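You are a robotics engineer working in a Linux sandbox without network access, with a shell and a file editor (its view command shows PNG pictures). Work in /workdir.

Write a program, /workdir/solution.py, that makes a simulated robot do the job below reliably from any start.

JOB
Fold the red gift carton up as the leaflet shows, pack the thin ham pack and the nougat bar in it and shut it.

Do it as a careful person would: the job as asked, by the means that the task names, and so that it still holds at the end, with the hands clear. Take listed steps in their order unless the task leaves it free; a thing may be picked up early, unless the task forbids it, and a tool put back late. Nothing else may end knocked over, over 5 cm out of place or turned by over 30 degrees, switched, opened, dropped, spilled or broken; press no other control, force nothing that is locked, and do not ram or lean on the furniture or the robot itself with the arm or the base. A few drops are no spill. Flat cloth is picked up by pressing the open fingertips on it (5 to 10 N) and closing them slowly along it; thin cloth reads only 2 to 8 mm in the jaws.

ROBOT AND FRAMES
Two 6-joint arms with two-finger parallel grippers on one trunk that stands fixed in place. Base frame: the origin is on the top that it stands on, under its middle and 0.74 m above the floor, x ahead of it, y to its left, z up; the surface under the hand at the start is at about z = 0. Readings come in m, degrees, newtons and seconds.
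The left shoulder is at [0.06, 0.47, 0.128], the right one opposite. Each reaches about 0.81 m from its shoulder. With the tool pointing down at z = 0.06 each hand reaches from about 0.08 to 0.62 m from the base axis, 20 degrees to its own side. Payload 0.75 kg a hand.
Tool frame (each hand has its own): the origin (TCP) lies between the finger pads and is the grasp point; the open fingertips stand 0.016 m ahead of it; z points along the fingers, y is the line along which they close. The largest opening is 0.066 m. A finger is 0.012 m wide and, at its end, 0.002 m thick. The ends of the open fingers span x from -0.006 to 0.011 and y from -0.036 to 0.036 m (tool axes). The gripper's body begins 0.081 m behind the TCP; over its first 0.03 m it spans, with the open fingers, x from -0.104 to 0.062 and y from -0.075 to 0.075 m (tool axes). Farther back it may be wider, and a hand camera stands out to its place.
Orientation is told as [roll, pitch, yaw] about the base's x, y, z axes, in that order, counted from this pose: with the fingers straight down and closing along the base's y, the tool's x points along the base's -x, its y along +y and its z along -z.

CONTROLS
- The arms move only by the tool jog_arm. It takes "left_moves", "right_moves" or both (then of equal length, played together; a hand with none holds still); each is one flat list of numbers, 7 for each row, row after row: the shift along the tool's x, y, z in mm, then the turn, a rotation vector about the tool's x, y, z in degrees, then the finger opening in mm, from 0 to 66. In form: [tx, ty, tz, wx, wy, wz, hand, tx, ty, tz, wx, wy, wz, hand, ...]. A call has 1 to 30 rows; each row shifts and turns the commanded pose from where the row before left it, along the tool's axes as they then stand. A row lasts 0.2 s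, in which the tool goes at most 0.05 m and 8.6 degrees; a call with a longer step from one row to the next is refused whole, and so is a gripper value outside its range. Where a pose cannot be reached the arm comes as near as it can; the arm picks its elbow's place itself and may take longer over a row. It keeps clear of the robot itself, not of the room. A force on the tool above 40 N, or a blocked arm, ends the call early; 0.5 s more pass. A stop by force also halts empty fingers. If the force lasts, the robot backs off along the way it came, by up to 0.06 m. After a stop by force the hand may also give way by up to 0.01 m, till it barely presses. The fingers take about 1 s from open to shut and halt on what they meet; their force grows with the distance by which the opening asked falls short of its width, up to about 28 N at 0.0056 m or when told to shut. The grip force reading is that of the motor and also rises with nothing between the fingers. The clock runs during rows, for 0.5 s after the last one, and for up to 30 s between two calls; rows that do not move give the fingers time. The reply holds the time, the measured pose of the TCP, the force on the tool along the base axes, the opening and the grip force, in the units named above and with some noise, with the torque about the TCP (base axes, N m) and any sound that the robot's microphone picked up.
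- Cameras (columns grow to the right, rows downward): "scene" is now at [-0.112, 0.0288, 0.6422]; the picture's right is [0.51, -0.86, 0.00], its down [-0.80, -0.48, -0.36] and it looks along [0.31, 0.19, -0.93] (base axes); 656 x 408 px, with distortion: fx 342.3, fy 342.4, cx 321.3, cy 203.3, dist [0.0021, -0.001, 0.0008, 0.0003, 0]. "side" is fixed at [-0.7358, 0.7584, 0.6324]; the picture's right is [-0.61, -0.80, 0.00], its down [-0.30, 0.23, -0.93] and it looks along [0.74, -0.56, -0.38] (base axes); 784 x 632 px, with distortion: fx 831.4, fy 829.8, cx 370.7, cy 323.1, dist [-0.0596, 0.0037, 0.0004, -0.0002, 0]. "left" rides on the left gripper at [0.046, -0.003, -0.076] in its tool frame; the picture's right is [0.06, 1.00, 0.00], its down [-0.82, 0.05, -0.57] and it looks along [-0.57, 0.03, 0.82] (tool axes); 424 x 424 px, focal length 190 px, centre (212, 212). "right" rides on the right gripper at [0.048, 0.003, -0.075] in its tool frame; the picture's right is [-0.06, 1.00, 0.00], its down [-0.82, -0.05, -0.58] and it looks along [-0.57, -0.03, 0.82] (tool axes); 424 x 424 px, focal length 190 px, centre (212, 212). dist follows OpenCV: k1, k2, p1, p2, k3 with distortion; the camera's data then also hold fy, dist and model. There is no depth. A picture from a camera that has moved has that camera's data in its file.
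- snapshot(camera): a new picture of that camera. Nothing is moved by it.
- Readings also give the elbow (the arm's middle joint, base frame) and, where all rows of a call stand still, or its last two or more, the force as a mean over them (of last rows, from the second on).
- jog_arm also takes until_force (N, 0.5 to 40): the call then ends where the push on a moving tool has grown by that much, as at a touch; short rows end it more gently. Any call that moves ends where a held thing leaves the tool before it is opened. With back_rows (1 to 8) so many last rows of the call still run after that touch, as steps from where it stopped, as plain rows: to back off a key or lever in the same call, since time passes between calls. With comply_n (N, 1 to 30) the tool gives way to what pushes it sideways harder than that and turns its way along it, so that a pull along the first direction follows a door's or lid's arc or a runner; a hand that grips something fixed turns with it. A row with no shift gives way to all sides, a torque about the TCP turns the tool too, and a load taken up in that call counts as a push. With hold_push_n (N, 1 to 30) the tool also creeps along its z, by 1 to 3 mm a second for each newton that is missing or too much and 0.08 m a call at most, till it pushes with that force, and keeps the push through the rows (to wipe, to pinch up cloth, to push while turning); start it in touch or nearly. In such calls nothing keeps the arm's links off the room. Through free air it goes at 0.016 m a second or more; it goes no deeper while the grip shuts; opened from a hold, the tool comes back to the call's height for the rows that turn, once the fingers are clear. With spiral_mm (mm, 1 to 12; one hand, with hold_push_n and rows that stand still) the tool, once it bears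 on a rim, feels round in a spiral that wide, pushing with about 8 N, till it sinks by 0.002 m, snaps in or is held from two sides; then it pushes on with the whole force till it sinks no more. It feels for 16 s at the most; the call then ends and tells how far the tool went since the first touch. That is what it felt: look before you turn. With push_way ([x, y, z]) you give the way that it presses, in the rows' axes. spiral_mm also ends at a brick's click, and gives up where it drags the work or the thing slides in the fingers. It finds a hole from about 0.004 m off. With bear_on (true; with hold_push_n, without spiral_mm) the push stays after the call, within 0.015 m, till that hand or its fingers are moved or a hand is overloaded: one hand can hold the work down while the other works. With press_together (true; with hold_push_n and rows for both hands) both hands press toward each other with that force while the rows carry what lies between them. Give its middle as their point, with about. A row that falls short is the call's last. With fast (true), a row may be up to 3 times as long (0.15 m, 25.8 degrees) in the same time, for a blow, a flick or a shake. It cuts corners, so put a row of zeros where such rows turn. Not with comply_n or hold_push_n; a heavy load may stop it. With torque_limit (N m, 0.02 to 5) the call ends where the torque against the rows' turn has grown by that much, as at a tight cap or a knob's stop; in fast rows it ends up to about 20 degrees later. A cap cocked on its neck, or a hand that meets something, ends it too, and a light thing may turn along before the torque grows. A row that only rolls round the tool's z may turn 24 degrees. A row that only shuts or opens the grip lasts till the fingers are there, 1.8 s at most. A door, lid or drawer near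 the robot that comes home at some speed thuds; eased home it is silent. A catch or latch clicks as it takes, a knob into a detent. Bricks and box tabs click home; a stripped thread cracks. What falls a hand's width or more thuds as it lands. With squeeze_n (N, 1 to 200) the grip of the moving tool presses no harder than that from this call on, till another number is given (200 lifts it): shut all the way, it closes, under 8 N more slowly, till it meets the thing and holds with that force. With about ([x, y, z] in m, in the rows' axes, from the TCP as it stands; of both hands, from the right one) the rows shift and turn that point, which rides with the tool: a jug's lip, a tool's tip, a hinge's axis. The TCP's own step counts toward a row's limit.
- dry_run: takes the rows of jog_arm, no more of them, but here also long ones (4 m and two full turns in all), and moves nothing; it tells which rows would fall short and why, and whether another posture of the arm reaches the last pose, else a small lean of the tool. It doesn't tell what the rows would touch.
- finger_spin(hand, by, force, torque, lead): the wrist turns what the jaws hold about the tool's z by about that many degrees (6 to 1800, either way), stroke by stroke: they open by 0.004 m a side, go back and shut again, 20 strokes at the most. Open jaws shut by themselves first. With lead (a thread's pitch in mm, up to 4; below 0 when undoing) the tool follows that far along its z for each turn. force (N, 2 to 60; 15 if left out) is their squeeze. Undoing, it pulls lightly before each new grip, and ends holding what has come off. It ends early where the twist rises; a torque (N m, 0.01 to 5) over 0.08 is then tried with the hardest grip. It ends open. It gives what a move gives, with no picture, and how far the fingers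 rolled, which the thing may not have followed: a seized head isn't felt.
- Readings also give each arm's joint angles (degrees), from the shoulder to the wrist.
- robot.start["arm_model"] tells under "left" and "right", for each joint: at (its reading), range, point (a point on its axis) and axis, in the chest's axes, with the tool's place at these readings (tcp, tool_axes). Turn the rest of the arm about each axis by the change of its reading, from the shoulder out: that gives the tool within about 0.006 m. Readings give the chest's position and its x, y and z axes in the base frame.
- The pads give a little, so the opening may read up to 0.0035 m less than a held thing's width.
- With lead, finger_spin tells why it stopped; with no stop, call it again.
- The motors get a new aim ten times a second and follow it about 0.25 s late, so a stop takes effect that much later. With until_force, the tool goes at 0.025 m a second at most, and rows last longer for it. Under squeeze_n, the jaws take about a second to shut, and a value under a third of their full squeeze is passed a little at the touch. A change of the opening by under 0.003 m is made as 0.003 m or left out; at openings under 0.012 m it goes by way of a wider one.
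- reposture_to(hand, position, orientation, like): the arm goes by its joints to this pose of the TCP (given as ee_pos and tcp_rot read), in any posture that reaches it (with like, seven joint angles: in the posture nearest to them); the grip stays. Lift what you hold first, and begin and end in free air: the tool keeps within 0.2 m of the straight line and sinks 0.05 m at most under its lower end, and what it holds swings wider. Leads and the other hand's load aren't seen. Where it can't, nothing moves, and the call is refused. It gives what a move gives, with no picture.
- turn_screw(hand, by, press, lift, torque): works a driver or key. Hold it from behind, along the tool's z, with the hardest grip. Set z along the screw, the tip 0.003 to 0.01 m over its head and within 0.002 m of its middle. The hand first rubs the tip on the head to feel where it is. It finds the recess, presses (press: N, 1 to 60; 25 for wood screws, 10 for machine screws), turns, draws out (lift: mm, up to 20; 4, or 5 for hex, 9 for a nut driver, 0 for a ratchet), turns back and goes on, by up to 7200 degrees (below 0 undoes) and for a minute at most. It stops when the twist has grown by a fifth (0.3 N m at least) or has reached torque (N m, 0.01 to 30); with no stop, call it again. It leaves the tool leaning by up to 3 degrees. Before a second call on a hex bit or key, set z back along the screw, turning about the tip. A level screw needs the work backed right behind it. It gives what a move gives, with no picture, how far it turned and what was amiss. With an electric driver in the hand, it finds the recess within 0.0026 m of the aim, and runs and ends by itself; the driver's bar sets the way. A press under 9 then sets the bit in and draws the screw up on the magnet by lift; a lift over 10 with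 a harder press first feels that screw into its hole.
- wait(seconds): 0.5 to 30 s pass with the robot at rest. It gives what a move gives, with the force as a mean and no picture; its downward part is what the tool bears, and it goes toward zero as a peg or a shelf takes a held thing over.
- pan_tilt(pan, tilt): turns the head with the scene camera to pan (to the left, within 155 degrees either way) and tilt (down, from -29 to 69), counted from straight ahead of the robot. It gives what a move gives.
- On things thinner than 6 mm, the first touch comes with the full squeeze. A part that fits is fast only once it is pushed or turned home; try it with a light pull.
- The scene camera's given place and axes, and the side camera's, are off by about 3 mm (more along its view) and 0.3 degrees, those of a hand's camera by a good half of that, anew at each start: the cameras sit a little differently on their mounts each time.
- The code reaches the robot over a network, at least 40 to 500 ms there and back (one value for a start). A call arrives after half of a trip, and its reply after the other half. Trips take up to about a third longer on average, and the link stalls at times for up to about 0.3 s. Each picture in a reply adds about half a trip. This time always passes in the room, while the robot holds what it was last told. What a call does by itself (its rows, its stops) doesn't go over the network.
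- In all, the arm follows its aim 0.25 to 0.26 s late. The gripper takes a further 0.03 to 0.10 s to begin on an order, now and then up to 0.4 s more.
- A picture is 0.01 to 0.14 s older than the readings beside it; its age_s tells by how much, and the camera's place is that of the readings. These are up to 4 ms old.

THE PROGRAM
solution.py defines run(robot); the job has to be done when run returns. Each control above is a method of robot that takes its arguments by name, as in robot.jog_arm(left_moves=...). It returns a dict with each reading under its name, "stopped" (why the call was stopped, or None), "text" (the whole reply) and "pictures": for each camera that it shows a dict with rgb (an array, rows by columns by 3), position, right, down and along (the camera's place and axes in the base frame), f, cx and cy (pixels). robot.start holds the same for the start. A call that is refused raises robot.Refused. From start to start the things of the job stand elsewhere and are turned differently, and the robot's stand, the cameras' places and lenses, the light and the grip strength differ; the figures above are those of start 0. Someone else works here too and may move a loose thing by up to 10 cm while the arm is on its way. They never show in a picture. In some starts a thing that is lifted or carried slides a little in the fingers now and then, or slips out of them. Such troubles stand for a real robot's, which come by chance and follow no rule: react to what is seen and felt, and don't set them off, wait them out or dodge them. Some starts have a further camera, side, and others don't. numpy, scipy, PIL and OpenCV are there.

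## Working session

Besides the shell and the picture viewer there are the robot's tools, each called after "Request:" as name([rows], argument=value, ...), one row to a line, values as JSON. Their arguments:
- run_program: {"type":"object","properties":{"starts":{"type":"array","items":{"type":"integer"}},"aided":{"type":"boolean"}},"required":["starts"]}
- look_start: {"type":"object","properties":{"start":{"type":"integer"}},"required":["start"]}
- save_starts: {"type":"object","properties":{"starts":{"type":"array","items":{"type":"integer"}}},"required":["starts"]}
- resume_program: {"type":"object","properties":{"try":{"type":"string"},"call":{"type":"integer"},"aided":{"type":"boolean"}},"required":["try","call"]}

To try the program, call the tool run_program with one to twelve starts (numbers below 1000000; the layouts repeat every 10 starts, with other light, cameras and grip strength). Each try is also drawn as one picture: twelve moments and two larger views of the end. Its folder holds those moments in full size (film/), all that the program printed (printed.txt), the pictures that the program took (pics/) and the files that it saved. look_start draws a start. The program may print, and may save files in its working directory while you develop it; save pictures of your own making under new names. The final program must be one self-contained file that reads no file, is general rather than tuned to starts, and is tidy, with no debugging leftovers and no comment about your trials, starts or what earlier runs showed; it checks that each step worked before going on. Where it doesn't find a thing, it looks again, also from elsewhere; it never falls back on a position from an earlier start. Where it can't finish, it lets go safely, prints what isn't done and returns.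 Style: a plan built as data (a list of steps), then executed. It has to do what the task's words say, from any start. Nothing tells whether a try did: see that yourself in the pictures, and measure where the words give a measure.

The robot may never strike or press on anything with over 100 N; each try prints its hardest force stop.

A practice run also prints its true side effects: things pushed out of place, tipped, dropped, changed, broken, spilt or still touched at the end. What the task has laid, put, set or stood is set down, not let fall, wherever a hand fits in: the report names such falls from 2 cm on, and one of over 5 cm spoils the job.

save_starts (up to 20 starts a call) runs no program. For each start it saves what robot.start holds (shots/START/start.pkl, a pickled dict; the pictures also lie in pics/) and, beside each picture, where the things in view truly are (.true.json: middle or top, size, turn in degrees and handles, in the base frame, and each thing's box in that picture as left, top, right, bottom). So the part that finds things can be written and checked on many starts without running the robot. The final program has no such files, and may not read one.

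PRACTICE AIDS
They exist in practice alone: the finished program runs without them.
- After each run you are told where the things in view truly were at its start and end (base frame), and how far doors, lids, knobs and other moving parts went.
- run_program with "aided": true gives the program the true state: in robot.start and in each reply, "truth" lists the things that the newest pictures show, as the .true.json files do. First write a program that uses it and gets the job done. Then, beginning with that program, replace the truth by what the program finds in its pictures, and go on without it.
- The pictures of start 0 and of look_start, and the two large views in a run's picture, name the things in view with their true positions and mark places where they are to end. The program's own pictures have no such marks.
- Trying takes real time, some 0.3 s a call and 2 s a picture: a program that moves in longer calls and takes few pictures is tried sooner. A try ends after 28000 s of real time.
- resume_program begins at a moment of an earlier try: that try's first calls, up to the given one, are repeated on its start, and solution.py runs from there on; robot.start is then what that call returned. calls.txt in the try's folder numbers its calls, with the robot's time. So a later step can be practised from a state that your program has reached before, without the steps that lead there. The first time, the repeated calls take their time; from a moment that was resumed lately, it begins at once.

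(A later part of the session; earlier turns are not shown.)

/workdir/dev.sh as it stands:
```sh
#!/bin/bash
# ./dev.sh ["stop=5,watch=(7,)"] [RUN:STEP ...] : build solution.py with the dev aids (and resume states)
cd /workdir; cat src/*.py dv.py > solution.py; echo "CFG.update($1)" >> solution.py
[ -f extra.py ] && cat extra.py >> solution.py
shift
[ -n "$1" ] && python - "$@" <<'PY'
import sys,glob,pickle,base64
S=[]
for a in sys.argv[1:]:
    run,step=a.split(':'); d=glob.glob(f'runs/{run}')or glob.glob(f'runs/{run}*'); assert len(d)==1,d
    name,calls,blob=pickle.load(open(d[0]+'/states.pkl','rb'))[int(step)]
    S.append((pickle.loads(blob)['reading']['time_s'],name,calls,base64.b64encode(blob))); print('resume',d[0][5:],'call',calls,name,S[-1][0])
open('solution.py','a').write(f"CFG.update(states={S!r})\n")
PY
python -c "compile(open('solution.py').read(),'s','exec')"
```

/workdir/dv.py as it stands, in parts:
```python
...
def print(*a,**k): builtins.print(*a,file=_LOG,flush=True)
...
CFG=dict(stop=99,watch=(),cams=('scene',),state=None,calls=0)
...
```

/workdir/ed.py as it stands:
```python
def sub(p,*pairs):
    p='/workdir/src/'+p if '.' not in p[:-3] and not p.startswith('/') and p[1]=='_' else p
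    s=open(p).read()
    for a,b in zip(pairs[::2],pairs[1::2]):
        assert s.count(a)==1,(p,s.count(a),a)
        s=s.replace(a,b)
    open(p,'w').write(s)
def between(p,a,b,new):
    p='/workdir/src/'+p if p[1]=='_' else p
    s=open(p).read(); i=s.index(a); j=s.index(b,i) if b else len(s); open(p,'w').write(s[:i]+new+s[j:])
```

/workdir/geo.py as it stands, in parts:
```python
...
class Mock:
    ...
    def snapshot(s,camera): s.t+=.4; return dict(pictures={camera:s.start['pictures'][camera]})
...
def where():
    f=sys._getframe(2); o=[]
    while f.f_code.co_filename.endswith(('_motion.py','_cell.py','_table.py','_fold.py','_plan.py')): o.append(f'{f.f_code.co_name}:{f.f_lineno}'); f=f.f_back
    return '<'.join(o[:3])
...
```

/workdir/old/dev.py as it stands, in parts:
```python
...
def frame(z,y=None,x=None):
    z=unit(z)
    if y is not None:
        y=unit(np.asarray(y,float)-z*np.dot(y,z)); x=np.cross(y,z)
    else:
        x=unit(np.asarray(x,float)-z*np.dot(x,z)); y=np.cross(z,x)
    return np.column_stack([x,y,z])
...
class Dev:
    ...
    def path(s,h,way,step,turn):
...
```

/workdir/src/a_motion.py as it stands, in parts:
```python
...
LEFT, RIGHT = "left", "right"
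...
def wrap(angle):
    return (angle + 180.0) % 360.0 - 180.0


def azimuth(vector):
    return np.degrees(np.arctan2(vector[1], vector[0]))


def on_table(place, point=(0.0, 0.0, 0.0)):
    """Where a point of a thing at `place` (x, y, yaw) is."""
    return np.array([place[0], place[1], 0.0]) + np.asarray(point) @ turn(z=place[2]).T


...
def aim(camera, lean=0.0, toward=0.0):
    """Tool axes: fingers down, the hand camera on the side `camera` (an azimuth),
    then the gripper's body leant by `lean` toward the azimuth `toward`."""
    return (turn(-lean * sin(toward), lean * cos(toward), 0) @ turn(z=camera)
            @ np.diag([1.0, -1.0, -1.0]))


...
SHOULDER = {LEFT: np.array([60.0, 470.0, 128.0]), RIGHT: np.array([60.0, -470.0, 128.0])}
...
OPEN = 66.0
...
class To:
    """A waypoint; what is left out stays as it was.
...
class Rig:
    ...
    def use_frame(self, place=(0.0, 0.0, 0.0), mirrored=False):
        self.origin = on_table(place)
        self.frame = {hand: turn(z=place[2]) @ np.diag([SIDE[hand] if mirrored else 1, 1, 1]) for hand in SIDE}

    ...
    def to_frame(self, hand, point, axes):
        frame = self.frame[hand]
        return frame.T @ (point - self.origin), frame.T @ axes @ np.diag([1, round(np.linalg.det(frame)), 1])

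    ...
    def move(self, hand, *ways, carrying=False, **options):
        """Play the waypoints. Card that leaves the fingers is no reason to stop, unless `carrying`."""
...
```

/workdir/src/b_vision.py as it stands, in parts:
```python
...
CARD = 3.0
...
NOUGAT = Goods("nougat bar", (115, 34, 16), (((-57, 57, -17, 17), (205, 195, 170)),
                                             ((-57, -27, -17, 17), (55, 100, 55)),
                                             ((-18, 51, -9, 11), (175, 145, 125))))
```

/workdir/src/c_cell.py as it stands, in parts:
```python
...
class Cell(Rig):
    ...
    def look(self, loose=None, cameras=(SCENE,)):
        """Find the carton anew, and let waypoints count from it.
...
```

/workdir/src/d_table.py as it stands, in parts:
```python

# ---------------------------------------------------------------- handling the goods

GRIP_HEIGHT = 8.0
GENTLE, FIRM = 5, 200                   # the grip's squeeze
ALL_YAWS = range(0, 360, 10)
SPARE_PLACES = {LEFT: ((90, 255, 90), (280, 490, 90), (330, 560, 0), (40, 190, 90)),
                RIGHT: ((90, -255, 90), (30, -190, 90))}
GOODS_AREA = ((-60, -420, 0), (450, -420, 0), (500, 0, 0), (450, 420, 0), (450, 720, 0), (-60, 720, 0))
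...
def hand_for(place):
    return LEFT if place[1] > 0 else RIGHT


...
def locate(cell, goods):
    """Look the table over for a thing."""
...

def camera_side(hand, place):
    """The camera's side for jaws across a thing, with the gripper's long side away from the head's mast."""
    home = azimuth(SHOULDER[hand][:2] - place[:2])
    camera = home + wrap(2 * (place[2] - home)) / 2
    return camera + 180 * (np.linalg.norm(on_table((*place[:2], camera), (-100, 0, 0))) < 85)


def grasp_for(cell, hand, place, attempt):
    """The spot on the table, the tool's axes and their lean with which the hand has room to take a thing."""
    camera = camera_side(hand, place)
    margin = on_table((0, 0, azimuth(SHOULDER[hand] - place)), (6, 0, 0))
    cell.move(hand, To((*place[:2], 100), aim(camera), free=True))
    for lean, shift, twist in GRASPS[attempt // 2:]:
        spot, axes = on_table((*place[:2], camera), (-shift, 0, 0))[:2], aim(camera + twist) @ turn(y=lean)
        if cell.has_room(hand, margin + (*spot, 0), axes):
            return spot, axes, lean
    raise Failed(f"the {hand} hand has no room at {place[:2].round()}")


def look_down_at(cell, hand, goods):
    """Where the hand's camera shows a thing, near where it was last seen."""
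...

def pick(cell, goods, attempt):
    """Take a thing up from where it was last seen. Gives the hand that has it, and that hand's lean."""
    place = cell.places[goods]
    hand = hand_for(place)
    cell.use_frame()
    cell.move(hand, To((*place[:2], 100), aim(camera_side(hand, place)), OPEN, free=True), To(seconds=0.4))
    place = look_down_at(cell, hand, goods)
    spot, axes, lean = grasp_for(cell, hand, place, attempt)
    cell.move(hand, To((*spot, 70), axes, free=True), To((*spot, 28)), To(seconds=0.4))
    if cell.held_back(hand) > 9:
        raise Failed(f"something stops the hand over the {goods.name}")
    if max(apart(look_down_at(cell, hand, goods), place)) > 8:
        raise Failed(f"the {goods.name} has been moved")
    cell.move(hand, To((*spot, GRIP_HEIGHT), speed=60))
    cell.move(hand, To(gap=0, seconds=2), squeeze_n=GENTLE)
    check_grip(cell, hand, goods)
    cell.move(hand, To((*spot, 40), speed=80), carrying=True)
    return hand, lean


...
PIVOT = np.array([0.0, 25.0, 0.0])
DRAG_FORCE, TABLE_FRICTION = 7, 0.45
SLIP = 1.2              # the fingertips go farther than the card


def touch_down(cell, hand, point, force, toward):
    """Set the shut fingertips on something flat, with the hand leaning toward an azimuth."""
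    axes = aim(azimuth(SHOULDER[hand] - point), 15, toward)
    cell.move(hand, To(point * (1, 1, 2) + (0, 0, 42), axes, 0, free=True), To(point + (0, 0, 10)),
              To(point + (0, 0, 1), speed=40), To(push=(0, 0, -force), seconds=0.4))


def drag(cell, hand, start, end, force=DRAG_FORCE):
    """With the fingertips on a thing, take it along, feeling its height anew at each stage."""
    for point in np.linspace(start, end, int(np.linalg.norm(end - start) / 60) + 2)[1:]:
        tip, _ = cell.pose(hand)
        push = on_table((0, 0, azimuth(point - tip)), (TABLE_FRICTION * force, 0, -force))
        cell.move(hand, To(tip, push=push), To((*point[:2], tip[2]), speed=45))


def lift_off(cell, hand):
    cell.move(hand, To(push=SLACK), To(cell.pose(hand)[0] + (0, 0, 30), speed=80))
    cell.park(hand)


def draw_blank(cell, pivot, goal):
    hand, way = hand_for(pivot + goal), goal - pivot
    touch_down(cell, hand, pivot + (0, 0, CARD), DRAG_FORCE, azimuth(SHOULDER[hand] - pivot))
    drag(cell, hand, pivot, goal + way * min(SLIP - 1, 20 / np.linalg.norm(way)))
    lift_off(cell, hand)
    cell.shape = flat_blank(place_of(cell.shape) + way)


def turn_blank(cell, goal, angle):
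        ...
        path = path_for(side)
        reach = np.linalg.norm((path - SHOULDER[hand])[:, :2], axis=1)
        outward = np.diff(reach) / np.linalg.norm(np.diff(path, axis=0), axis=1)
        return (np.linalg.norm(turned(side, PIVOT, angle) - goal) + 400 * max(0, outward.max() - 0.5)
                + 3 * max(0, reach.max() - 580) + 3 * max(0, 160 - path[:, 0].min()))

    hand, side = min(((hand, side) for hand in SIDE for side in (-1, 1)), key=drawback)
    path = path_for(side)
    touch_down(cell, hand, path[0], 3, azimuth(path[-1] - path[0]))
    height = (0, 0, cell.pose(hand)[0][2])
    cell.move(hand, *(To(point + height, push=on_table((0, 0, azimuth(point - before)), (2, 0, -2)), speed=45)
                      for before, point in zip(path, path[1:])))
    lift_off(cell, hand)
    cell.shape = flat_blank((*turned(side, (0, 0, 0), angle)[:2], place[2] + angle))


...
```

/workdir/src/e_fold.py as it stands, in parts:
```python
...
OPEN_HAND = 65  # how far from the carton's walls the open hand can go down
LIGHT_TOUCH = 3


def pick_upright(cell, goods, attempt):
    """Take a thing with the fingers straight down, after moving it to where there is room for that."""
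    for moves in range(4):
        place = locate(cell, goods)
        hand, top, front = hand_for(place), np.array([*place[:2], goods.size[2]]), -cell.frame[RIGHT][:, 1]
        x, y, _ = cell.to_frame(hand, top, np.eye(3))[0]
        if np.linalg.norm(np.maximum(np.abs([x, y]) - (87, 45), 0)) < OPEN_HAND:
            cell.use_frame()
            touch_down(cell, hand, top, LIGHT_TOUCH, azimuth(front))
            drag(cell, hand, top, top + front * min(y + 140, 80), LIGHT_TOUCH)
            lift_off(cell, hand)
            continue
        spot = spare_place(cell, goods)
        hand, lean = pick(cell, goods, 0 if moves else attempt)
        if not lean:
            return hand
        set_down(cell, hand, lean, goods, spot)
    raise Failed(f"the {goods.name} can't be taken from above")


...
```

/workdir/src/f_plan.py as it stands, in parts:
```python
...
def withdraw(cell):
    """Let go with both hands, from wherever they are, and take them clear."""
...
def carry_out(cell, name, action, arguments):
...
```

```bash
cd /workdir && cat > /tmp/e.py <<'EOF'
from ed import *
import re
s=open('src/d_table.py').read()
# move the dragging helpers ahead of the goods
i=s.index('def touch_down'); j=s.index('def draw_blank')
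helpers=s[i:j]; s=s[:i]+s[j:]
s=s.replace('''DRAG_FORCE, TABLE_FRICTION = 7, 0.45
''','')
helpers=helpers.replace('''def touch_down(cell, hand, point, force, toward):
    """Set the shut fingertips on something flat, with the hand leaning toward an azimuth."""
    axes = aim(azimuth(SHOULDER[hand] - point), 15, toward)
''','''def leaning(hand, point, toward):
    """Tool axes for a hand at a point that leans a little toward an azimuth."""
    return aim(azimuth(SHOULDER[hand] - point), 15, toward)


def touch_down(cell, hand, point, force, axes):
    """Set the shut fingertips on something flat."""
''')
s=s.replace('''# ---------------------------------------------------------------- handling the goods
''','''# ---------------------------------------------------------------- drawing things along the table

DRAG_FORCE, LIGHT_TOUCH, TABLE_FRICTION = 7, 3, 0.45


'''+helpers+'''# ---------------------------------------------------------------- handling the goods
''')
s=s.replace('''touch_down(cell, hand, pivot + (0, 0, CARD), DRAG_FORCE, azimuth(SHOULDER[hand] - pivot))''',
 '''touch_down(cell, hand, pivot + (0, 0, CARD), DRAG_FORCE, leaning(hand, pivot, azimuth(SHOULDER[hand] - pivot)))''')
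s=s.replace('''touch_down(cell, hand, path[0], 3, azimuth(path[-1] - path[0]))''','''touch_down(cell, hand, path[0], LIGHT_TOUCH, leaning(hand, path[0], azimuth(path[-1] - path[0])))''')
open('src/d_table.py','w').write(s)
sub('d_table.py','''def grasp_for(cell, hand, place, attempt):
    """The spot on the table, the tool's axes and their lean with which the hand has room to take a thing."""
    camera = camera_side(hand, place)
''','''def grasp_for(cell, hand, place, camera, attempt):
    """The spot on the table, the tool's axes and their lean with which the hand has room to take a thing."""
    camera = along(place, camera)
''','''def camera_side(hand, place):
    """The camera's side for jaws across a thing, with the gripper's long side away from the head's mast."""
    home = azimuth(SHOULDER[hand][:2] - place[:2])
    camera = home + wrap(2 * (place[2] - home)) / 2
''','''def along(place, near):
    """Of the two azimuths along a thing, the one closer to `near`."""
    return near + wrap(2 * (place[2] - near)) / 2


def camera_side(hand, place):
    """The camera's side for jaws across a thing, with the gripper's long side away from the head's mast."""
    camera = along(place, azimuth(SHOULDER[hand][:2] - place[:2]))
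''','''def pick(cell, goods, attempt):
    """Take a thing up from where it was last seen. Gives the hand that has it, and that hand's lean."""
    place = cell.places[goods]
    hand = hand_for(place)
    cell.use_frame()
    cell.move(hand, To((*place[:2], 100), aim(camera_side(hand, place)), OPEN, free=True), To(seconds=0.4))
    place = look_down_at(cell, hand, goods)
    spot, axes, lean = grasp_for(cell, hand, place, attempt)
''','''def draw_goods(cell, goods, way, axes):
    """Draw a thing along by its top, from where the open hand has no room."""
    hand, top = hand_for(cell.places[goods]), on_table(cell.places[goods], (0, 0, goods.size[2]))
    cell.use_frame()
    touch_down(cell, hand, top, LIGHT_TOUCH, axes)
    drag(cell, hand, top, top + way, LIGHT_TOUCH)
    lift_off(cell, hand)


def pick(cell, goods, attempt):
    """Take a thing up from where it was last seen. Gives the hand that has it, and that hand's lean."""
    place = cell.places[goods]
    if attempt and np.linalg.norm(place[:2]) < BY_THE_MAST:
        way = on_table((120, np.copysign(180, place[1]), 0)) - on_table(place)
        draw_goods(cell, goods, way * min(1, 110 / np.linalg.norm(way)), aim(azimuth(place), 35, azimuth(place)))
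        place = locate(cell, goods)
    hand = hand_for(place)
    camera = camera_side(hand, place)
    cell.use_frame()
    cell.move(hand, To((*place[:2], 100), aim(camera), OPEN, free=True), To(seconds=0.4))
    place = look_down_at(cell, hand, goods)
    spot, axes, lean = grasp_for(cell, hand, place, camera, attempt)
''','''ALL_YAWS = range(0, 360, 10)
''','''ALL_YAWS = range(0, 360, 10)
BY_THE_MAST = 150                       # nearer to the head's mast than this, the upright hand may have no room
''')
sub('e_fold.py','''LIGHT_TOUCH = 3
''','','''        hand, top, front = hand_for(place), np.array([*place[:2], goods.size[2]]), -cell.frame[RIGHT][:, 1]
        x, y, _ = cell.to_frame(hand, top, np.eye(3))[0]
        if np.linalg.norm(np.maximum(np.abs([x, y]) - (87, 45), 0)) < OPEN_HAND:
            cell.use_frame()
            touch_down(cell, hand, top, LIGHT_TOUCH, azimuth(front))
            drag(cell, hand, top, top + front * min(y + 140, 80), LIGHT_TOUCH)
            lift_off(cell, hand)
            continue
''','''        hand, front = hand_for(place), -cell.frame[RIGHT][:, 1]
        x, y, _ = cell.to_frame(hand, on_table(place), np.eye(3))[0]
        if np.linalg.norm(np.maximum(np.abs([x, y]) - (87, 45), 0)) < OPEN_HAND:
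            draw_goods(cell, goods, front * min(y + 140, 80), leaning(hand, on_table(place), azimuth(front)))
            continue
''')
EOF
python - < /tmp/e.py; grep -n "along" src/*.py | grep -v '"""\|#' | head -30; awk 'length>120' src/*.py; sed -n 1,45p src/d_table.py
```

```text
src/a_motion.py:4:The carton's frame has its origin under the middle of the floor panel, x along the
src/a_motion.py:170:    goes there by the joints instead of along a straight line.
src/b_vision.py:26:        self.axes = Rotation.from_matrix(np.column_stack([data[k] for k in ("right", "down", "along")])).as_matrix()
src/b_vision.py:102:    `reach` is one figure, or one for along the template and one for across it.
src/b_vision.py:173:        count, along = int(length / 5) + 1, edge / length
src/b_vision.py:175:            points.append(corner + share * edge + [[0, 0], [sense * along[1], -sense * along[0]], along])
src/b_vision.py:219:    at, outward, along = np.moveaxis(picture.project(points), 1, 0)
src/b_vision.py:220:    normal = (along - at) @ [[0, -1], [1, 0]]
src/d_table.py:69:def along(place, near):
src/d_table.py:76:    camera = along(place, azimuth(SHOULDER[hand][:2] - place[:2]))
src/d_table.py:82:    camera = along(place, camera)
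src/e_fold.py:275:def on_lid(lid, along, above=0.0):
src/e_fold.py:277:    return np.array([44 - along * sin(lid) + above * cos(lid), 54.5 + along * cos(lid) + above * sin(lid)])
src/e_fold.py:280:def on_tuck(lid, tuck, along, above=0.0):
src/e_fold.py:281:    return on_lid(lid, 83.8) + on_lid(lid + tuck, along, above) - on_lid(0, 0)
src/e_fold.py:291:    def at(lid, tuck, along=14, **way):
src/e_fold.py:292:        return To((25 + sin(out) * (along - 14), *on_tuck(lid, tuck, along)), rolled(lid + tuck, out), **way)
src/e_fold.py:418:    def behind(lid, roll, out, gap, force=2.5, along=61, **pace):
src/e_fold.py:419:        point = on_lid(lid, along, 2 + 6 * sin(out) * abs(sin(lid - roll))) if lid > 0 else on_lid(lid, 83.8) + (4, -23)
src/e_fold.py:443:    cell.move(hand, behind(52, -46, 15, 63, along=54, seconds=1.6))


# ---------------------------------------------------------------- drawing things along the table

DRAG_FORCE, LIGHT_TOUCH, TABLE_FRICTION = 7, 3, 0.45


def leaning(hand, point, toward):
    """Tool axes for a hand at a point that leans a little toward an azimuth."""
    return aim(azimuth(SHOULDER[hand] - point), 15, toward)


def touch_down(cell, hand, point, force, axes):
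    """Set the shut fingertips on something flat."""
    cell.move(hand, To(point * (1, 1, 2) + (0, 0, 42), axes, 0, free=True), To(point + (0, 0, 10)),
              To(point + (0, 0, 1), speed=40), To(push=(0, 0, -force), seconds=0.4))


def drag(cell, hand, start, end, force=DRAG_FORCE):
    """With the fingertips on a thing, take it along, feeling its height anew at each stage."""
    for point in np.linspace(start, end, int(np.linalg.norm(end - start) / 60) + 2)[1:]:
        tip, _ = cell.pose(hand)
        push = on_table((0, 0, azimuth(point - tip)), (TABLE_FRICTION * force, 0, -force))
        cell.move(hand, To(tip, push=push), To((*point[:2], tip[2]), speed=45))


def lift_off(cell, hand):
    cell.move(hand, To(push=SLACK), To(cell.pose(hand)[0] + (0, 0, 30), speed=80))
    cell.park(hand)


# ---------------------------------------------------------------- handling the goods

GRIP_HEIGHT = 8.0
GENTLE, FIRM = 5, 200                   # the grip's squeeze
ALL_YAWS = range(0, 360, 10)
BY_THE_MAST = 150                       # nearer to the head's mast than this, the upright hand may have no room
SPARE_PLACES = {LEFT: ((90, 255, 90), (280, 490, 90), (330, 560, 0), (40, 190, 90)),
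                RIGHT: ((90, -255, 90), (30, -190, 90))}
GOODS_AREA = ((-60, -420, 0), (450, -420, 0), (500, 0, 0), (450, 420, 0), (450, 720, 0), (-60, 720, 0))
# Ways to take a thing that lies near an arm's base: lean, shift along the thing, and twist.
GRASPS = ((0, 0, 0), (20, 0, 0), (25, 20, 0), (30, 25, 15), (30, 25, -15), (35, 35, 25), (35, 35, -25))


def hand_for(place):
```

```bash
cd /workdir && sed -i 's/def along(place, near)/def lengthwise(place, near)/; s/camera = along(place/camera = lengthwise(place/' src/d_table.py && cat > extra.py <<'EOF'
def _hook(cell,i):
    if i!=3: return
    t=cell.robot.start['pictures']['scene']['rgb'].sum()
    goals=[[(85,-10),(55,-70),(5,-100)],[(-35,-115),(80,30),(70,-45)],[(100,-60),(20,-85),(100,5)]][int(t)%3]
    for g in goals:
        g=np.array([*g,0.])
        try:
            cell.look()
            for k in range(3):
                p=on_table(locate(cell,NOUGAT))
                if np.linalg.norm(g-p)<20: break
                draw_goods(cell,NOUGAT,(g-p)*min(1,150/np.linalg.norm(g-p)),aim(azimuth(g),35,azimuth(g)))
        except Failed as e:
            print('SETUP failed',e); withdraw(cell)
        cell.robot.snapshot(camera='scene'); print('CASE',g,cell.robot.where('nougat bar'))
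        global room_round
        keep=room_round; room_round=lambda c,p: keep(c,p) if np.linalg.norm(p[:2])>170 else 0
        ok=carry_out(cell,'put aside',put_aside,(NOUGAT,)); room_round=keep
        cell.robot.snapshot(camera='scene'); print('RESULT',ok,cell.robot.where('nougat bar'))
CFG['hook']=_hook
EOF
./dev.sh "stop=3,hands=0,attempts=5"
```

```text
(no output)
```

Request:
run_program(starts=[140,150,143,142,130,120], aided=true)

```text
start 140: the program ran to its end; ended at 523 s after 266 calls; force stops 0; side effects: none; picture: runs/086_start140/film.png
truly, at the start (base frame, m): red gift carton middle [0.316, 0.006, 0.002], turned -80.0 degrees; thin ham pack middle [0.217, 0.285, 0.009], turned -9.0 degrees; red gift carton inside top [0.32, 0.006, 0.003], turned -80.0 degrees; nougat bar middle [0.104, -0.055, 0.008], turned 67.0 degrees; red gift carton right outer wall middle [0.336, -0.105, 0.002], turned to -0.0 degrees (shut 90.0, open 0.0); red gift carton right back ear middle [0.401, -0.081, 0.002], turned to 0.0 degrees (shut 90.0, open 0.0); red gift carton right wall top middle [0.341, -0.134, 0.002], turned to -0.0 degrees (shut 90.0, open 0.0); red gift carton back wall middle [0.385, 0.018, 0.002], turned to -0.0 degrees (shut 90.0, open 0.0); red gift carton right front ear middle [0.267, -0.106, 0.002], turned to -0.0 degrees (shut 90.0, open 0.0); gift box leaflet middle [0.626, 0.24, 0.133], turned -75.0 degrees; red gift carton right inner wall middle [0.346, -0.163, 0.002], turned to -0.0 degrees (shut 90.0, open 0.0); red gift carton front wall middle [0.247, -0.007, 0.002], turned to 0.0 degrees (shut 90.0, open 0.0); red gift carton right lid wing middle [0.469, -0.061, 0.002], turned to 0.0 degrees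 (shut 90.0, open 0.0); red gift carton lid middle [0.452, 0.03, 0.002], turned to -0.0 degrees (shut 90.0, open 0.0); red gift carton left lid wing middle [0.435, 0.122, 0.002], turned to 0.0 degrees (shut 90.0, open 0.0); red gift carton left inner wall middle [0.285, 0.174, 0.002], turned to -0.0 degrees (shut 90.0, open 0.0)
truly, at the end (base frame, m): red gift carton middle [0.316, 0.006, 0.002], turned -80.0 degrees; thin ham pack middle [0.096, 0.26, 0.009], turned -91.0 degrees; red gift carton inside top [0.32, 0.006, 0.003], turned -80.0 degrees; nougat bar middle [0.091, -0.256, 0.008], turned -90.0 degrees; barrel lid middle [0.31, -0.455, 0.014], turned -90.0 degrees; round nozzle middle [0.215, -0.487, 0.029], turned -90.0 degrees; red gift carton left inner wall middle [0.285, 0.174, 0.002], turned to -0.0 degrees (shut 90.0, open 0.0); red gift carton right inner wall middle [0.346, -0.163, 0.002], turned to -0.0 degrees (shut 90.0, open 0.0); red gift carton left wall top middle [0.291, 0.146, 0.002], turned to -0.0 degrees (shut 90.0, open 0.0); sealing ring middle [0.31, -0.54, 0.005], turned -90.0 degrees; red gift carton right wall top middle [0.341, -0.134, 0.002], turned to -0.0 degrees (shut 90.0, open 0.0); star nozzle middle [0.215, -0.552, 0.029], turned -90.0 degrees; red gift carton left outer wall middle [0.296, 0.116, 0.002], turned to -0.0 degrees (shut 90.0, open 0.0); red gift carton left back ear middle [0.365, 0.117, 0.002], turned to 0.0 degrees (shut 90.0, open 0.0); red gift carton right outer wall middle [0.336, -0.105, 0.002], turned to -0.0 degrees (shut 90.0, open 0.0); red gift carton right front ear middle [0.267, -0.106, 0.002], turned to -0.0 degrees (shut 90.0, open 0.0)
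truly, parts that move: red gift carton right outer wall turns from 90 (shut) to 0 (open) degrees: -0 at the start, -0 to -0 on the way, -0 at the end; red gift carton right back ear turns from 90 (shut) to 0 (open) degrees: 0 at the start, 0 to 0 on the way, 0 at the end; red gift carton right wall top turns from 90 (shut) to 0 (open) degrees: -0 at the start, -0 to -0 on the way, -0 at the end; red gift carton back wall turns from 90 (shut) to 0 (open) degrees: -0 at the start, -0 to -0 on the way, -0 at the end; red gift carton right front ear turns from 90 (shut) to 0 (open) degrees: -0 at the start, -0 to -0 on the way, -0 at the end; red gift carton right inner wall turns from 90 (shut) to 0 (open) degrees: -0 at the start, -0 to -0 on the way, -0 at the end; red gift carton front wall turns from 90 (shut) to 0 (open) degrees: 0 at the start, 0 to 0 on the way, 0 at the end; red gift carton right lid wing turns from 90 (shut) to 0 (open) degrees: 0 at the start, 0 to 0 on the way, 0 at the end

start 150: the program ran to its end; ended at 413 s after 203 calls; force stops 0; side effects: none; picture: runs/086_start150/film.png
truly, at the start (base frame, m): red gift carton middle [0.316, 0.006, 0.002], turned -80.0 degrees; thin ham pack middle [0.217, 0.285, 0.009], turned -9.0 degrees; red gift carton inside top [0.32, 0.006, 0.003], turned -80.0 degrees; nougat bar middle [0.104, -0.055, 0.008], turned 67.0 degrees; red gift carton right outer wall middle [0.336, -0.105, 0.002], turned to -0.0 degrees (shut 90.0, open 0.0); red gift carton right back ear middle [0.401, -0.082, 0.002], turned to 0.0 degrees (shut 90.0, open 0.0); red gift carton right wall top middle [0.341, -0.135, 0.002], turned to -0.0 degrees (shut 90.0, open 0.0); red gift carton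 back wall middle [0.385, 0.018, 0.002], turned to -0.0 degrees (shut 90.0, open 0.0); red gift carton right front ear middle [0.267, -0.106, 0.002], turned to -0.0 degrees (shut 90.0, open 0.0); red gift carton right inner wall middle [0.346, -0.163, 0.002], turned to -0.0 degrees (shut 90.0, open 0.0); red gift carton front wall middle [0.247, -0.007, 0.002], turned to 0.0 degrees (shut 90.0, open 0.0); red gift carton right lid wing middle [0.469, -0.062, 0.002], turned to 0.0 degrees (shut 90.0, open 0.0); red gift carton lid middle [0.452, 0.03, 0.002], turned to -0.0 degrees (shut 90.0, open 0.0); red gift carton left back ear middle [0.365, 0.117, 0.002], turned to 0.0 degrees (shut 90.0, open 0.0); red gift carton left outer wall middle [0.296, 0.116, 0.002], turned to -0.0 degrees (shut 90.0, open 0.0); red gift carton left front ear middle [0.231, 0.093, 0.002], turned to -0.0 degrees (shut 90.0, open 0.0)
truly, at the end (base frame, m): red gift carton middle [0.316, 0.006, 0.002], turned -80.0 degrees; thin ham pack middle [0.289, 0.488, 0.009], turned 90.0 degrees; red gift carton inside top [0.32, 0.006, 0.003], turned -80.0 degrees; nougat bar middle [0.097, 0.279, 0.008], turned -90.0 degrees; barrel lid middle [0.31, -0.455, 0.014], turned -90.0 degrees; round nozzle middle [0.215, -0.488, 0.029], turned -90.0 degrees; red gift carton left inner wall middle [0.286, 0.174, 0.002], turned to -0.0 degrees (shut 90.0, open 0.0); red gift carton right inner wall middle [0.346, -0.163, 0.002], turned to -0.0 degrees (shut 90.0, open 0.0); sealing ring middle [0.31, -0.54, 0.005], turned -90.0 degrees; red gift carton left wall top middle [0.291, 0.146, 0.002], turned to -0.0 degrees (shut 90.0, open 0.0); star nozzle middle [0.215, -0.553, 0.029], turned -90.0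 degrees; red gift carton right wall top middle [0.341, -0.135, 0.002], turned to -0.0 degrees (shut 90.0, open 0.0); red gift carton left outer wall middle [0.296, 0.116, 0.002], turned to -0.0 degrees (shut 90.0, open 0.0); red gift carton left back ear middle [0.365, 0.117, 0.002], turned to 0.0 degrees (shut 90.0, open 0.0); red gift carton right outer wall middle [0.336, -0.105, 0.002], turned to -0.0 degrees (shut 90.0, open 0.0); red gift carton right front ear middle [0.267, -0.106, 0.002], turned to -0.0 degrees (shut 90.0, open 0.0)
truly, parts that move: red gift carton right outer wall turns from 90 (shut) to 0 (open) degrees: -0 at the start, -0 to -0 on the way, -0 at the end; red gift carton right back ear turns from 90 (shut) to 0 (open) degrees: 0 at the start, 0 to 0 on the way, 0 at the end; red gift carton right wall top turns from 90 (shut) to 0 (open) degrees: -0 at the start, -0 to -0 on the way, -0 at the end; red gift carton back wall turns from 90 (shut) to 0 (open) degrees: -0 at the start, -0 to -0 on the way, -0 at the end; red gift carton right front ear turns from 90 (shut) to 0 (open) degrees: -0 at the start, -0 to -0 on the way, -0 at the end; red gift carton right inner wall turns from 90 (shut) to 0 (open) degrees: -0 at the start, -0 to -0 on the way, -0 at the end; red gift carton front wall turns from 90 (shut) to 0 (open) degrees: 0 at the start, 0 to 0 on the way, 0 at the end; red gift carton right lid wing turns from 90 (shut) to 0 (open) degrees: 0 at the start, 0 to 0 on the way, 0 at the end

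start 143: the program ran to its end; ended at 283 s after 141 calls; force stops 0; side effects: none; picture: runs/086_start143/film.png
truly, at the start (base frame, m): red gift carton middle [0.29, 0.275, 0.002], turned -149.0 degrees; thin ham pack middle [0.205, 0.503, 0.009], turned -162.0 degrees; red gift carton inside top [0.292, 0.271, 0.003], turned -149.0 degrees; nougat bar middle [0.098, -0.103, 0.008], turned 176.0 degrees; red gift carton right lid wing middle [0.282, 0.108, 0.002], turned to 0.0 degrees (shut 90.0, open 0.0); red gift carton tuck flap middle [0.395, 0.101, 0.002], turned to -0.0 degrees (shut 90.0, open 0.0); red gift carton right back ear middle [0.239, 0.164, 0.002], turned to 0.0 degrees (shut 90.0, open 0.0); red gift carton lid middle [0.362, 0.156, 0.002], turned to -0.0 degrees (shut 90.0, open 0.0); red gift carton back wall middle [0.326, 0.215, 0.002], turned to -0.0 degrees (shut 90.0, open 0.0); red gift carton left front ear middle [0.341, 0.385, 0.002], turned to -0.0 degrees (shut 90.0, open 0.0); red gift carton left outer wall middle [0.386, 0.333, 0.002], turned to -0.0 degrees (shut 90.0, open 0.0); red gift carton right wall top middle [0.168, 0.201, 0.002], turned to -0.0 degrees (shut 90.0, open 0.0); red gift carton right inner wall middle [0.143, 0.186, 0.002], turned to -0.0 degrees (shut 90.0, open 0.0); red gift carton right outer wall middle [0.194, 0.216, 0.002], turned to -0.0 degrees (shut 90.0, open 0.0); red gift carton front wall middle [0.254, 0.334, 0.002], turned to 0.0 degrees (shut 90.0, open 0.0); red gift carton left wall top middle [0.411, 0.349, 0.002], turned to -0.0 degrees (shut 90.0, open 0.0)
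truly, at the end (base frame, m): red gift carton middle [0.29, 0.275, 0.002], turned -149.0 degrees; thin ham pack middle [0.205, 0.503, 0.009], turned -162.0 degrees; red gift carton inside top [0.292, 0.271, 0.003], turned -149.0 degrees; nougat bar middle [0.095, -0.252, 0.008], turned 91.0 degrees; barrel lid middle [0.31, -0.405, 0.014], turned -90.0 degrees; red gift carton front wall middle [0.254, 0.334, 0.002], turned to 0.0 degrees (shut 90.0, open 0.0); red gift carton left front ear middle [0.341, 0.385, 0.002], turned to -0.0 degrees (shut 90.0, open 0.0); red gift carton left outer wall middle [0.386, 0.333, 0.002], turned to -0.0 degrees (shut 90.0, open 0.0); round nozzle middle [0.215, -0.438, 0.029], turned -90.0 degrees; red gift carton left wall top middle [0.411, 0.349, 0.002], turned to -0.0 degrees (shut 90.0, open 0.0); red gift carton back wall middle [0.326, 0.215, 0.002], turned to -0.0 degrees (shut 90.0, open 0.0); red gift carton left back ear middle [0.411, 0.269, 0.002], turned to 0.0 degrees (shut 90.0, open 0.0); red gift carton left inner wall middle [0.436, 0.364, 0.002], turned to -0.0 degrees (shut 90.0, open 0.0); sealing ring middle [0.31, -0.49, 0.005], turned -90.0 degrees; red gift carton right front ear middle [0.168, 0.281, 0.002], turned to -0.0 degrees (shut 90.0, open 0.0); star nozzle middle [0.215, -0.503, 0.029], turned -90.0 degrees
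truly, parts that move: red gift carton right lid wing turns from 90 (shut) to 0 (open) degrees: 0 at the start, 0 to 0 on the way, 0 at the end; red gift carton tuck flap turns from 90 (shut) to 0 (open) degrees: -0 at the start, -0 to -0 on the way, -0 at the end; red gift carton right back ear turns from 90 (shut) to 0 (open) degrees: 0 at the start, 0 to 0 on the way, 0 at the end; red gift carton lid turns from 90 (shut) to 0 (open) degrees: -0 at the start, -0 to -0 on the way, -0 at the end; red gift carton back wall turns from 90 (shut) to 0 (open) degrees: -0 at the start, -0 to -0 on the way, -0 at the end; red gift carton left front ear turns from 90 (shut) to 0 (open) degrees: -0 at the start, -0 to -0 on the way, -0 at the end; red gift carton left outer wall turns from 90 (shut) to 0 (open) degrees: -0 at the start, -0 to -0 on the way, -0 at the end; red gift carton right wall top turns from 90 (shut) to 0 (open) degrees: -0 at the start, -0 to -0 on the way, -0 at the end

start 142: the program ran to its end; ended at 568 s after 252 calls; force stops 0; side effects: none; picture: runs/086_start142/film.png
truly, at the start (base frame, m): red gift carton middle [0.17, 0.224, 0.002], turned -43.0 degrees; thin ham pack middle [0.202, 0.451, 0.009], turned 166.0 degrees; red gift carton inside top [0.173, 0.227, 0.003], turned -43.0 degrees; nougat bar middle [0.043, -0.119, 0.008], turned -24.0 degrees; red gift carton right inner wall middle [0.295, 0.106, 0.002], turned to -0.0 degrees (shut 90.0, open 0.0); red gift carton right wall top middle [0.274, 0.126, 0.002], turned to -0.0 degrees (shut 90.0, open 0.0); red gift carton right front ear middle [0.197, 0.105, 0.002], turned to -0.0 degrees (shut 90.0, open 0.0); red gift carton right outer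 wall middle [0.252, 0.147, 0.002], turned to -0.0 degrees (shut 90.0, open 0.0); red gift carton right back ear middle [0.29, 0.204, 0.002], turned to 0.0 degrees (shut 90.0, open 0.0); red gift carton front wall middle [0.122, 0.173, 0.002], turned to 0.0 degrees (shut 90.0, open 0.0); red gift carton tuck flap middle [0.309, 0.372, 0.002], turned to -0.0 degrees (shut 90.0, open 0.0); red gift carton right lid wing middle [0.333, 0.26, 0.002], turned to 0.0 degrees (shut 90.0, open 0.0); red gift carton lid middle [0.265, 0.325, 0.002], turned to -0.0 degrees (shut 90.0, open 0.0); red gift carton back wall middle [0.218, 0.275, 0.002], turned to -0.0 degrees (shut 90.0, open 0.0); red gift carton left lid wing middle [0.197, 0.388, 0.002], turned to 0.0 degrees (shut 90.0, open 0.0); red gift carton left back ear middle [0.144, 0.343, 0.002], turned to 0.0 degrees (shut 90.0, open 0.0)
truly, at the end (base frame, m): red gift carton middle [0.171, 0.205, 0.002], turned -47.0 degrees; thin ham pack middle [0.276, 0.474, 0.009], turned -90.0 degrees; red gift carton inside top [0.174, 0.208, 0.003], turned -47.0 degrees; nougat bar middle [0.327, 0.558, 0.008], turned -180.0 degrees; barrel lid middle [0.31, -0.405, 0.014], turned -90.0 degrees; red gift carton tuck flap middle [0.319, 0.345, 0.002], turned to -0.0 degrees (shut 90.0, open 0.0); red gift carton lid middle [0.272, 0.3, 0.002], turned to -0.0 degrees (shut 90.0, open 0.0); round nozzle middle [0.215, -0.438, 0.029], turned -90.0 degrees; red gift carton left lid wing middle [0.207, 0.368, 0.002], turned to -0.0 degrees (shut 90.0, open 0.0); red gift carton back wall middle [0.222, 0.253, 0.002], turned to 0.0 degrees (shut 90.0, open 0.0); red gift carton right lid wing middle [0.335, 0.232, 0.002],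 turned to 0.0 degrees (shut 90.0, open 0.0); sealing ring middle [0.31, -0.49, 0.005], turned -90.0 degrees; red gift carton left back ear middle [0.151, 0.326, 0.002], turned to 0.0 degrees (shut 90.0, open 0.0); star nozzle middle [0.215, -0.503, 0.029], turned -90.0 degrees; red gift carton right back ear middle [0.29, 0.179, 0.002], turned to 0.0 degrees (shut 90.0, open 0.0); nozzle block middle [0.215, -0.533, 0.027], turned -90.0 degrees
truly, parts that move: red gift carton right inner wall turns from 90 (shut) to 0 (open) degrees: -0 at the start, -0 to -0 on the way, 0 at the end; red gift carton right wall top turns from 90 (shut) to 0 (open) degrees: -0 at the start, -0 to -0 on the way, 0 at the end; red gift carton right front ear turns from 90 (shut) to 0 (open) degrees: -0 at the start, -0 to -0 on the way, 0 at the end; red gift carton right outer wall turns from 90 (shut) to 0 (open) degrees: -0 at the start, -0 to -0 on the way, -0 at the end; red gift carton right back ear turns from 90 (shut) to 0 (open) degrees: 0 at the start, 0 to 0 on the way, 0 at the end; red gift carton front wall turns from 90 (shut) to 0 (open) degrees: 0 at the start, 0 to 0 on the way, -0 at the end; red gift carton tuck flap turns from 90 (shut) to 0 (open) degrees: -0 at the start, -0 to -0 on the way, -0 at the end; red gift carton right lid wing turns from 90 (shut) to 0 (open) degrees: 0 at the start, 0 to 0 on the way, 0 at the end

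start 130: the program ran to its end; ended at 413 s after 202 calls; force stops 0; side effects: none; picture: runs/086_start130/film.png
truly, at the start (base frame, m): red gift carton middle [0.316, 0.006, 0.002], turned -80.0 degrees; thin ham pack middle [0.217, 0.285, 0.009], turned -9.0 degrees; red gift carton inside top [0.32, 0.006, 0.003], turned -80.0 degrees; nougat bar middle [0.104, -0.055, 0.008], turned 67.0 degrees; red gift carton right outer wall middle [0.336, -0.105, 0.002], turned to -0.0 degrees (shut 90.0, open 0.0); red gift carton right back ear middle [0.401, -0.082, 0.002], turned to 0.0 degrees (shut 90.0, open 0.0); red gift carton back wall middle [0.385, 0.018, 0.002], turned to -0.0 degrees (shut 90.0, open 0.0); red gift carton right wall top middle [0.341, -0.135, 0.002], turned to -0.0 degrees (shut 90.0, open 0.0); red gift carton right front ear middle [0.267, -0.106, 0.002], turned to -0.0 degrees (shut 90.0, open 0.0); red gift carton front wall middle [0.247, -0.007, 0.002], turned to 0.0 degrees (shut 90.0, open 0.0); red gift carton right inner wall middle [0.346, -0.163, 0.002], turned to -0.0 degrees (shut 90.0, open 0.0); red gift carton right lid wing middle [0.469, -0.062, 0.002], turned to 0.0 degrees (shut 90.0, open 0.0); red gift carton lid middle [0.452, 0.03, 0.002], turned to -0.0 degrees (shut 90.0, open 0.0); red gift carton left inner wall middle [0.286, 0.174, 0.002], turned to -0.0 degrees (shut 90.0, open 0.0); red gift carton left wall top middle [0.291, 0.146, 0.002], turned to -0.0 degrees (shut 90.0, open 0.0); red gift carton left back ear middle [0.365, 0.117, 0.002], turned to 0.0 degrees (shut 90.0, open 0.0)
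truly, at the end (base frame, m): red gift carton middle [0.316, 0.006, 0.002], turned -80.0 degrees; thin ham pack middle [0.29, 0.485, 0.009], turned 90.0 degrees; red gift carton inside top [0.32, 0.006, 0.003], turned -80.0 degrees; nougat bar middle [0.096, 0.274, 0.008], turned -90.0 degrees; barrel lid middle [0.31, -0.455, 0.014], turned -90.0 degrees; round nozzle middle [0.215, -0.488, 0.029], turned -90.0 degrees; red gift carton left inner wall middle [0.286, 0.174, 0.002], turned to -0.0 degrees (shut 90.0, open 0.0); red gift carton right inner wall middle [0.346, -0.163, 0.002], turned to -0.0 degrees (shut 90.0, open 0.0); sealing ring middle [0.31, -0.54, 0.005], turned -90.0 degrees; red gift carton left wall top middle [0.291, 0.146, 0.002], turned to -0.0 degrees (shut 90.0, open 0.0); star nozzle middle [0.215, -0.553, 0.029], turned -90.0 degrees; red gift carton right wall top middle [0.341, -0.135, 0.002], turned to -0.0 degrees (shut 90.0, open 0.0); red gift carton left outer wall middle [0.296, 0.116, 0.002], turned to -0.0 degrees (shut 90.0, open 0.0); red gift carton left back ear middle [0.365, 0.117, 0.002], turned to 0.0 degrees (shut 90.0, open 0.0); red gift carton right outer wall middle [0.336, -0.105, 0.002], turned to -0.0 degrees (shut 90.0, open 0.0); red gift carton right front ear middle [0.267, -0.106, 0.002], turned to -0.0 degrees (shut 90.0, open 0.0)
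truly, parts that move: red gift carton right outer wall turns from 90 (shut) to 0 (open) degrees: -0 at the start, -0 to -0 on the way, -0 at the end; red gift carton right back ear turns from 90 (shut) to 0 (open) degrees: 0 at the start, 0 to 0 on the way, 0 at the end; red gift carton back wall turns from 90 (shut) to 0 (open) degrees: -0 at the start, -0 to -0 on the way, -0 at the end; red gift carton right wall top turns from 90 (shut) to 0 (open) degrees: -0 at the start, -0 to -0 on the way, -0 at the end; red gift carton right front ear turns from 90 (shut) to 0 (open) degrees: -0 at the start, -0 to -0 on the way, -0 at the end; red gift carton front wall turns from 90 (shut) to 0 (open) degrees: 0 at the start, 0 to 0 on the way, 0 at the end; red gift carton right inner wall turns from 90 (shut) to 0 (open) degrees: -0 at the start, -0 to -0 on the way, -0 at the end; red gift carton right lid wing turns from 90 (shut) to 0 (open) degrees: 0 at the start, 0 to 0 on the way, 0 at the end

start 120: the program ran to its end; ended at 607 s after 273 calls; force stops 0; side effects: none; picture: runs/086_start120/film.png
truly, at the start (base frame, m): red gift carton middle [0.316, 0.006, 0.002], turned -80.0 degrees; thin ham pack middle [0.217, 0.285, 0.009], turned -9.0 degrees; red gift carton inside top [0.32, 0.006, 0.003], turned -80.0 degrees; nougat bar middle [0.104, -0.055, 0.008], turned 67.0 degrees; red gift carton right outer wall middle [0.336, -0.105, 0.002], turned to -0.0 degrees (shut 90.0, open 0.0); red gift carton right wall top middle [0.341, -0.135, 0.002], turned to -0.0 degrees (shut 90.0, open 0.0); red gift carton right back ear middle [0.401, -0.082, 0.002], turned to 0.0 degrees (shut 90.0, open 0.0); red gift carton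 right front ear middle [0.267, -0.106, 0.002], turned to -0.0 degrees (shut 90.0, open 0.0); red gift carton right inner wall middle [0.346, -0.163, 0.002], turned to -0.0 degrees (shut 90.0, open 0.0); red gift carton back wall middle [0.385, 0.018, 0.002], turned to -0.0 degrees (shut 90.0, open 0.0); red gift carton front wall middle [0.247, -0.007, 0.002], turned to 0.0 degrees (shut 90.0, open 0.0); red gift carton right lid wing middle [0.469, -0.062, 0.002], turned to 0.0 degrees (shut 90.0, open 0.0); red gift carton lid middle [0.452, 0.03, 0.002], turned to -0.0 degrees (shut 90.0, open 0.0); red gift carton left back ear middle [0.365, 0.117, 0.002], turned to 0.0 degrees (shut 90.0, open 0.0); red gift carton left outer wall middle [0.296, 0.116, 0.002], turned to -0.0 degrees (shut 90.0, open 0.0); red gift carton left front ear middle [0.231, 0.093, 0.002], turned to -0.0 degrees (shut 90.0, open 0.0)
truly, at the end (base frame, m): red gift carton middle [0.316, 0.006, 0.002], turned -80.0 degrees; thin ham pack middle [0.097, 0.26, 0.009], turned -91.0 degrees; red gift carton inside top [0.32, 0.006, 0.003], turned -80.0 degrees; nougat bar middle [0.092, -0.254, 0.008], turned -90.0 degrees; barrel lid middle [0.31, -0.455, 0.014], turned -90.0 degrees; round nozzle middle [0.215, -0.488, 0.029], turned -90.0 degrees; red gift carton left inner wall middle [0.286, 0.174, 0.002], turned to -0.0 degrees (shut 90.0, open 0.0); red gift carton right inner wall middle [0.346, -0.163, 0.002], turned to -0.0 degrees (shut 90.0, open 0.0); red gift carton left wall top middle [0.291, 0.146, 0.002], turned to -0.0 degrees (shut 90.0, open 0.0); sealing ring middle [0.31, -0.54, 0.005], turned -90.0 degrees; star nozzle middle [0.215, -0.553, 0.029], turned -90.0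 degrees; red gift carton right wall top middle [0.341, -0.135, 0.002], turned to -0.0 degrees (shut 90.0, open 0.0); red gift carton left outer wall middle [0.296, 0.116, 0.002], turned to -0.0 degrees (shut 90.0, open 0.0); red gift carton left back ear middle [0.365, 0.117, 0.002], turned to 0.0 degrees (shut 90.0, open 0.0); red gift carton right outer wall middle [0.336, -0.105, 0.002], turned to -0.0 degrees (shut 90.0, open 0.0); red gift carton right front ear middle [0.267, -0.106, 0.002], turned to -0.0 degrees (shut 90.0, open 0.0)
truly, parts that move: red gift carton right outer wall turns from 90 (shut) to 0 (open) degrees: -0 at the start, -0 to -0 on the way, -0 at the end; red gift carton right wall top turns from 90 (shut) to 0 (open) degrees: -0 at the start, -0 to -0 on the way, -0 at the end; red gift carton right back ear turns from 90 (shut) to 0 (open) degrees: 0 at the start, 0 to 0 on the way, 0 at the end; red gift carton right front ear turns from 90 (shut) to 0 (open) degrees: -0 at the start, -0 to -0 on the way, -0 at the end; red gift carton right inner wall turns from 90 (shut) to 0 (open) degrees: -0 at the start, -0 to -0 on the way, -0 at the end; red gift carton back wall turns from 90 (shut) to 0 (open) degrees: -0 at the start, -0 to -0 on the way, -0 at the end; red gift carton front wall turns from 90 (shut) to 0 (open) degrees: 0 at the start, 0 to 0 on the way, 0 at the end; red gift carton right lid wing turns from 90 (shut) to 0 (open) degrees: 0 at the start, 0 to 0 on the way, 0 at the end
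```

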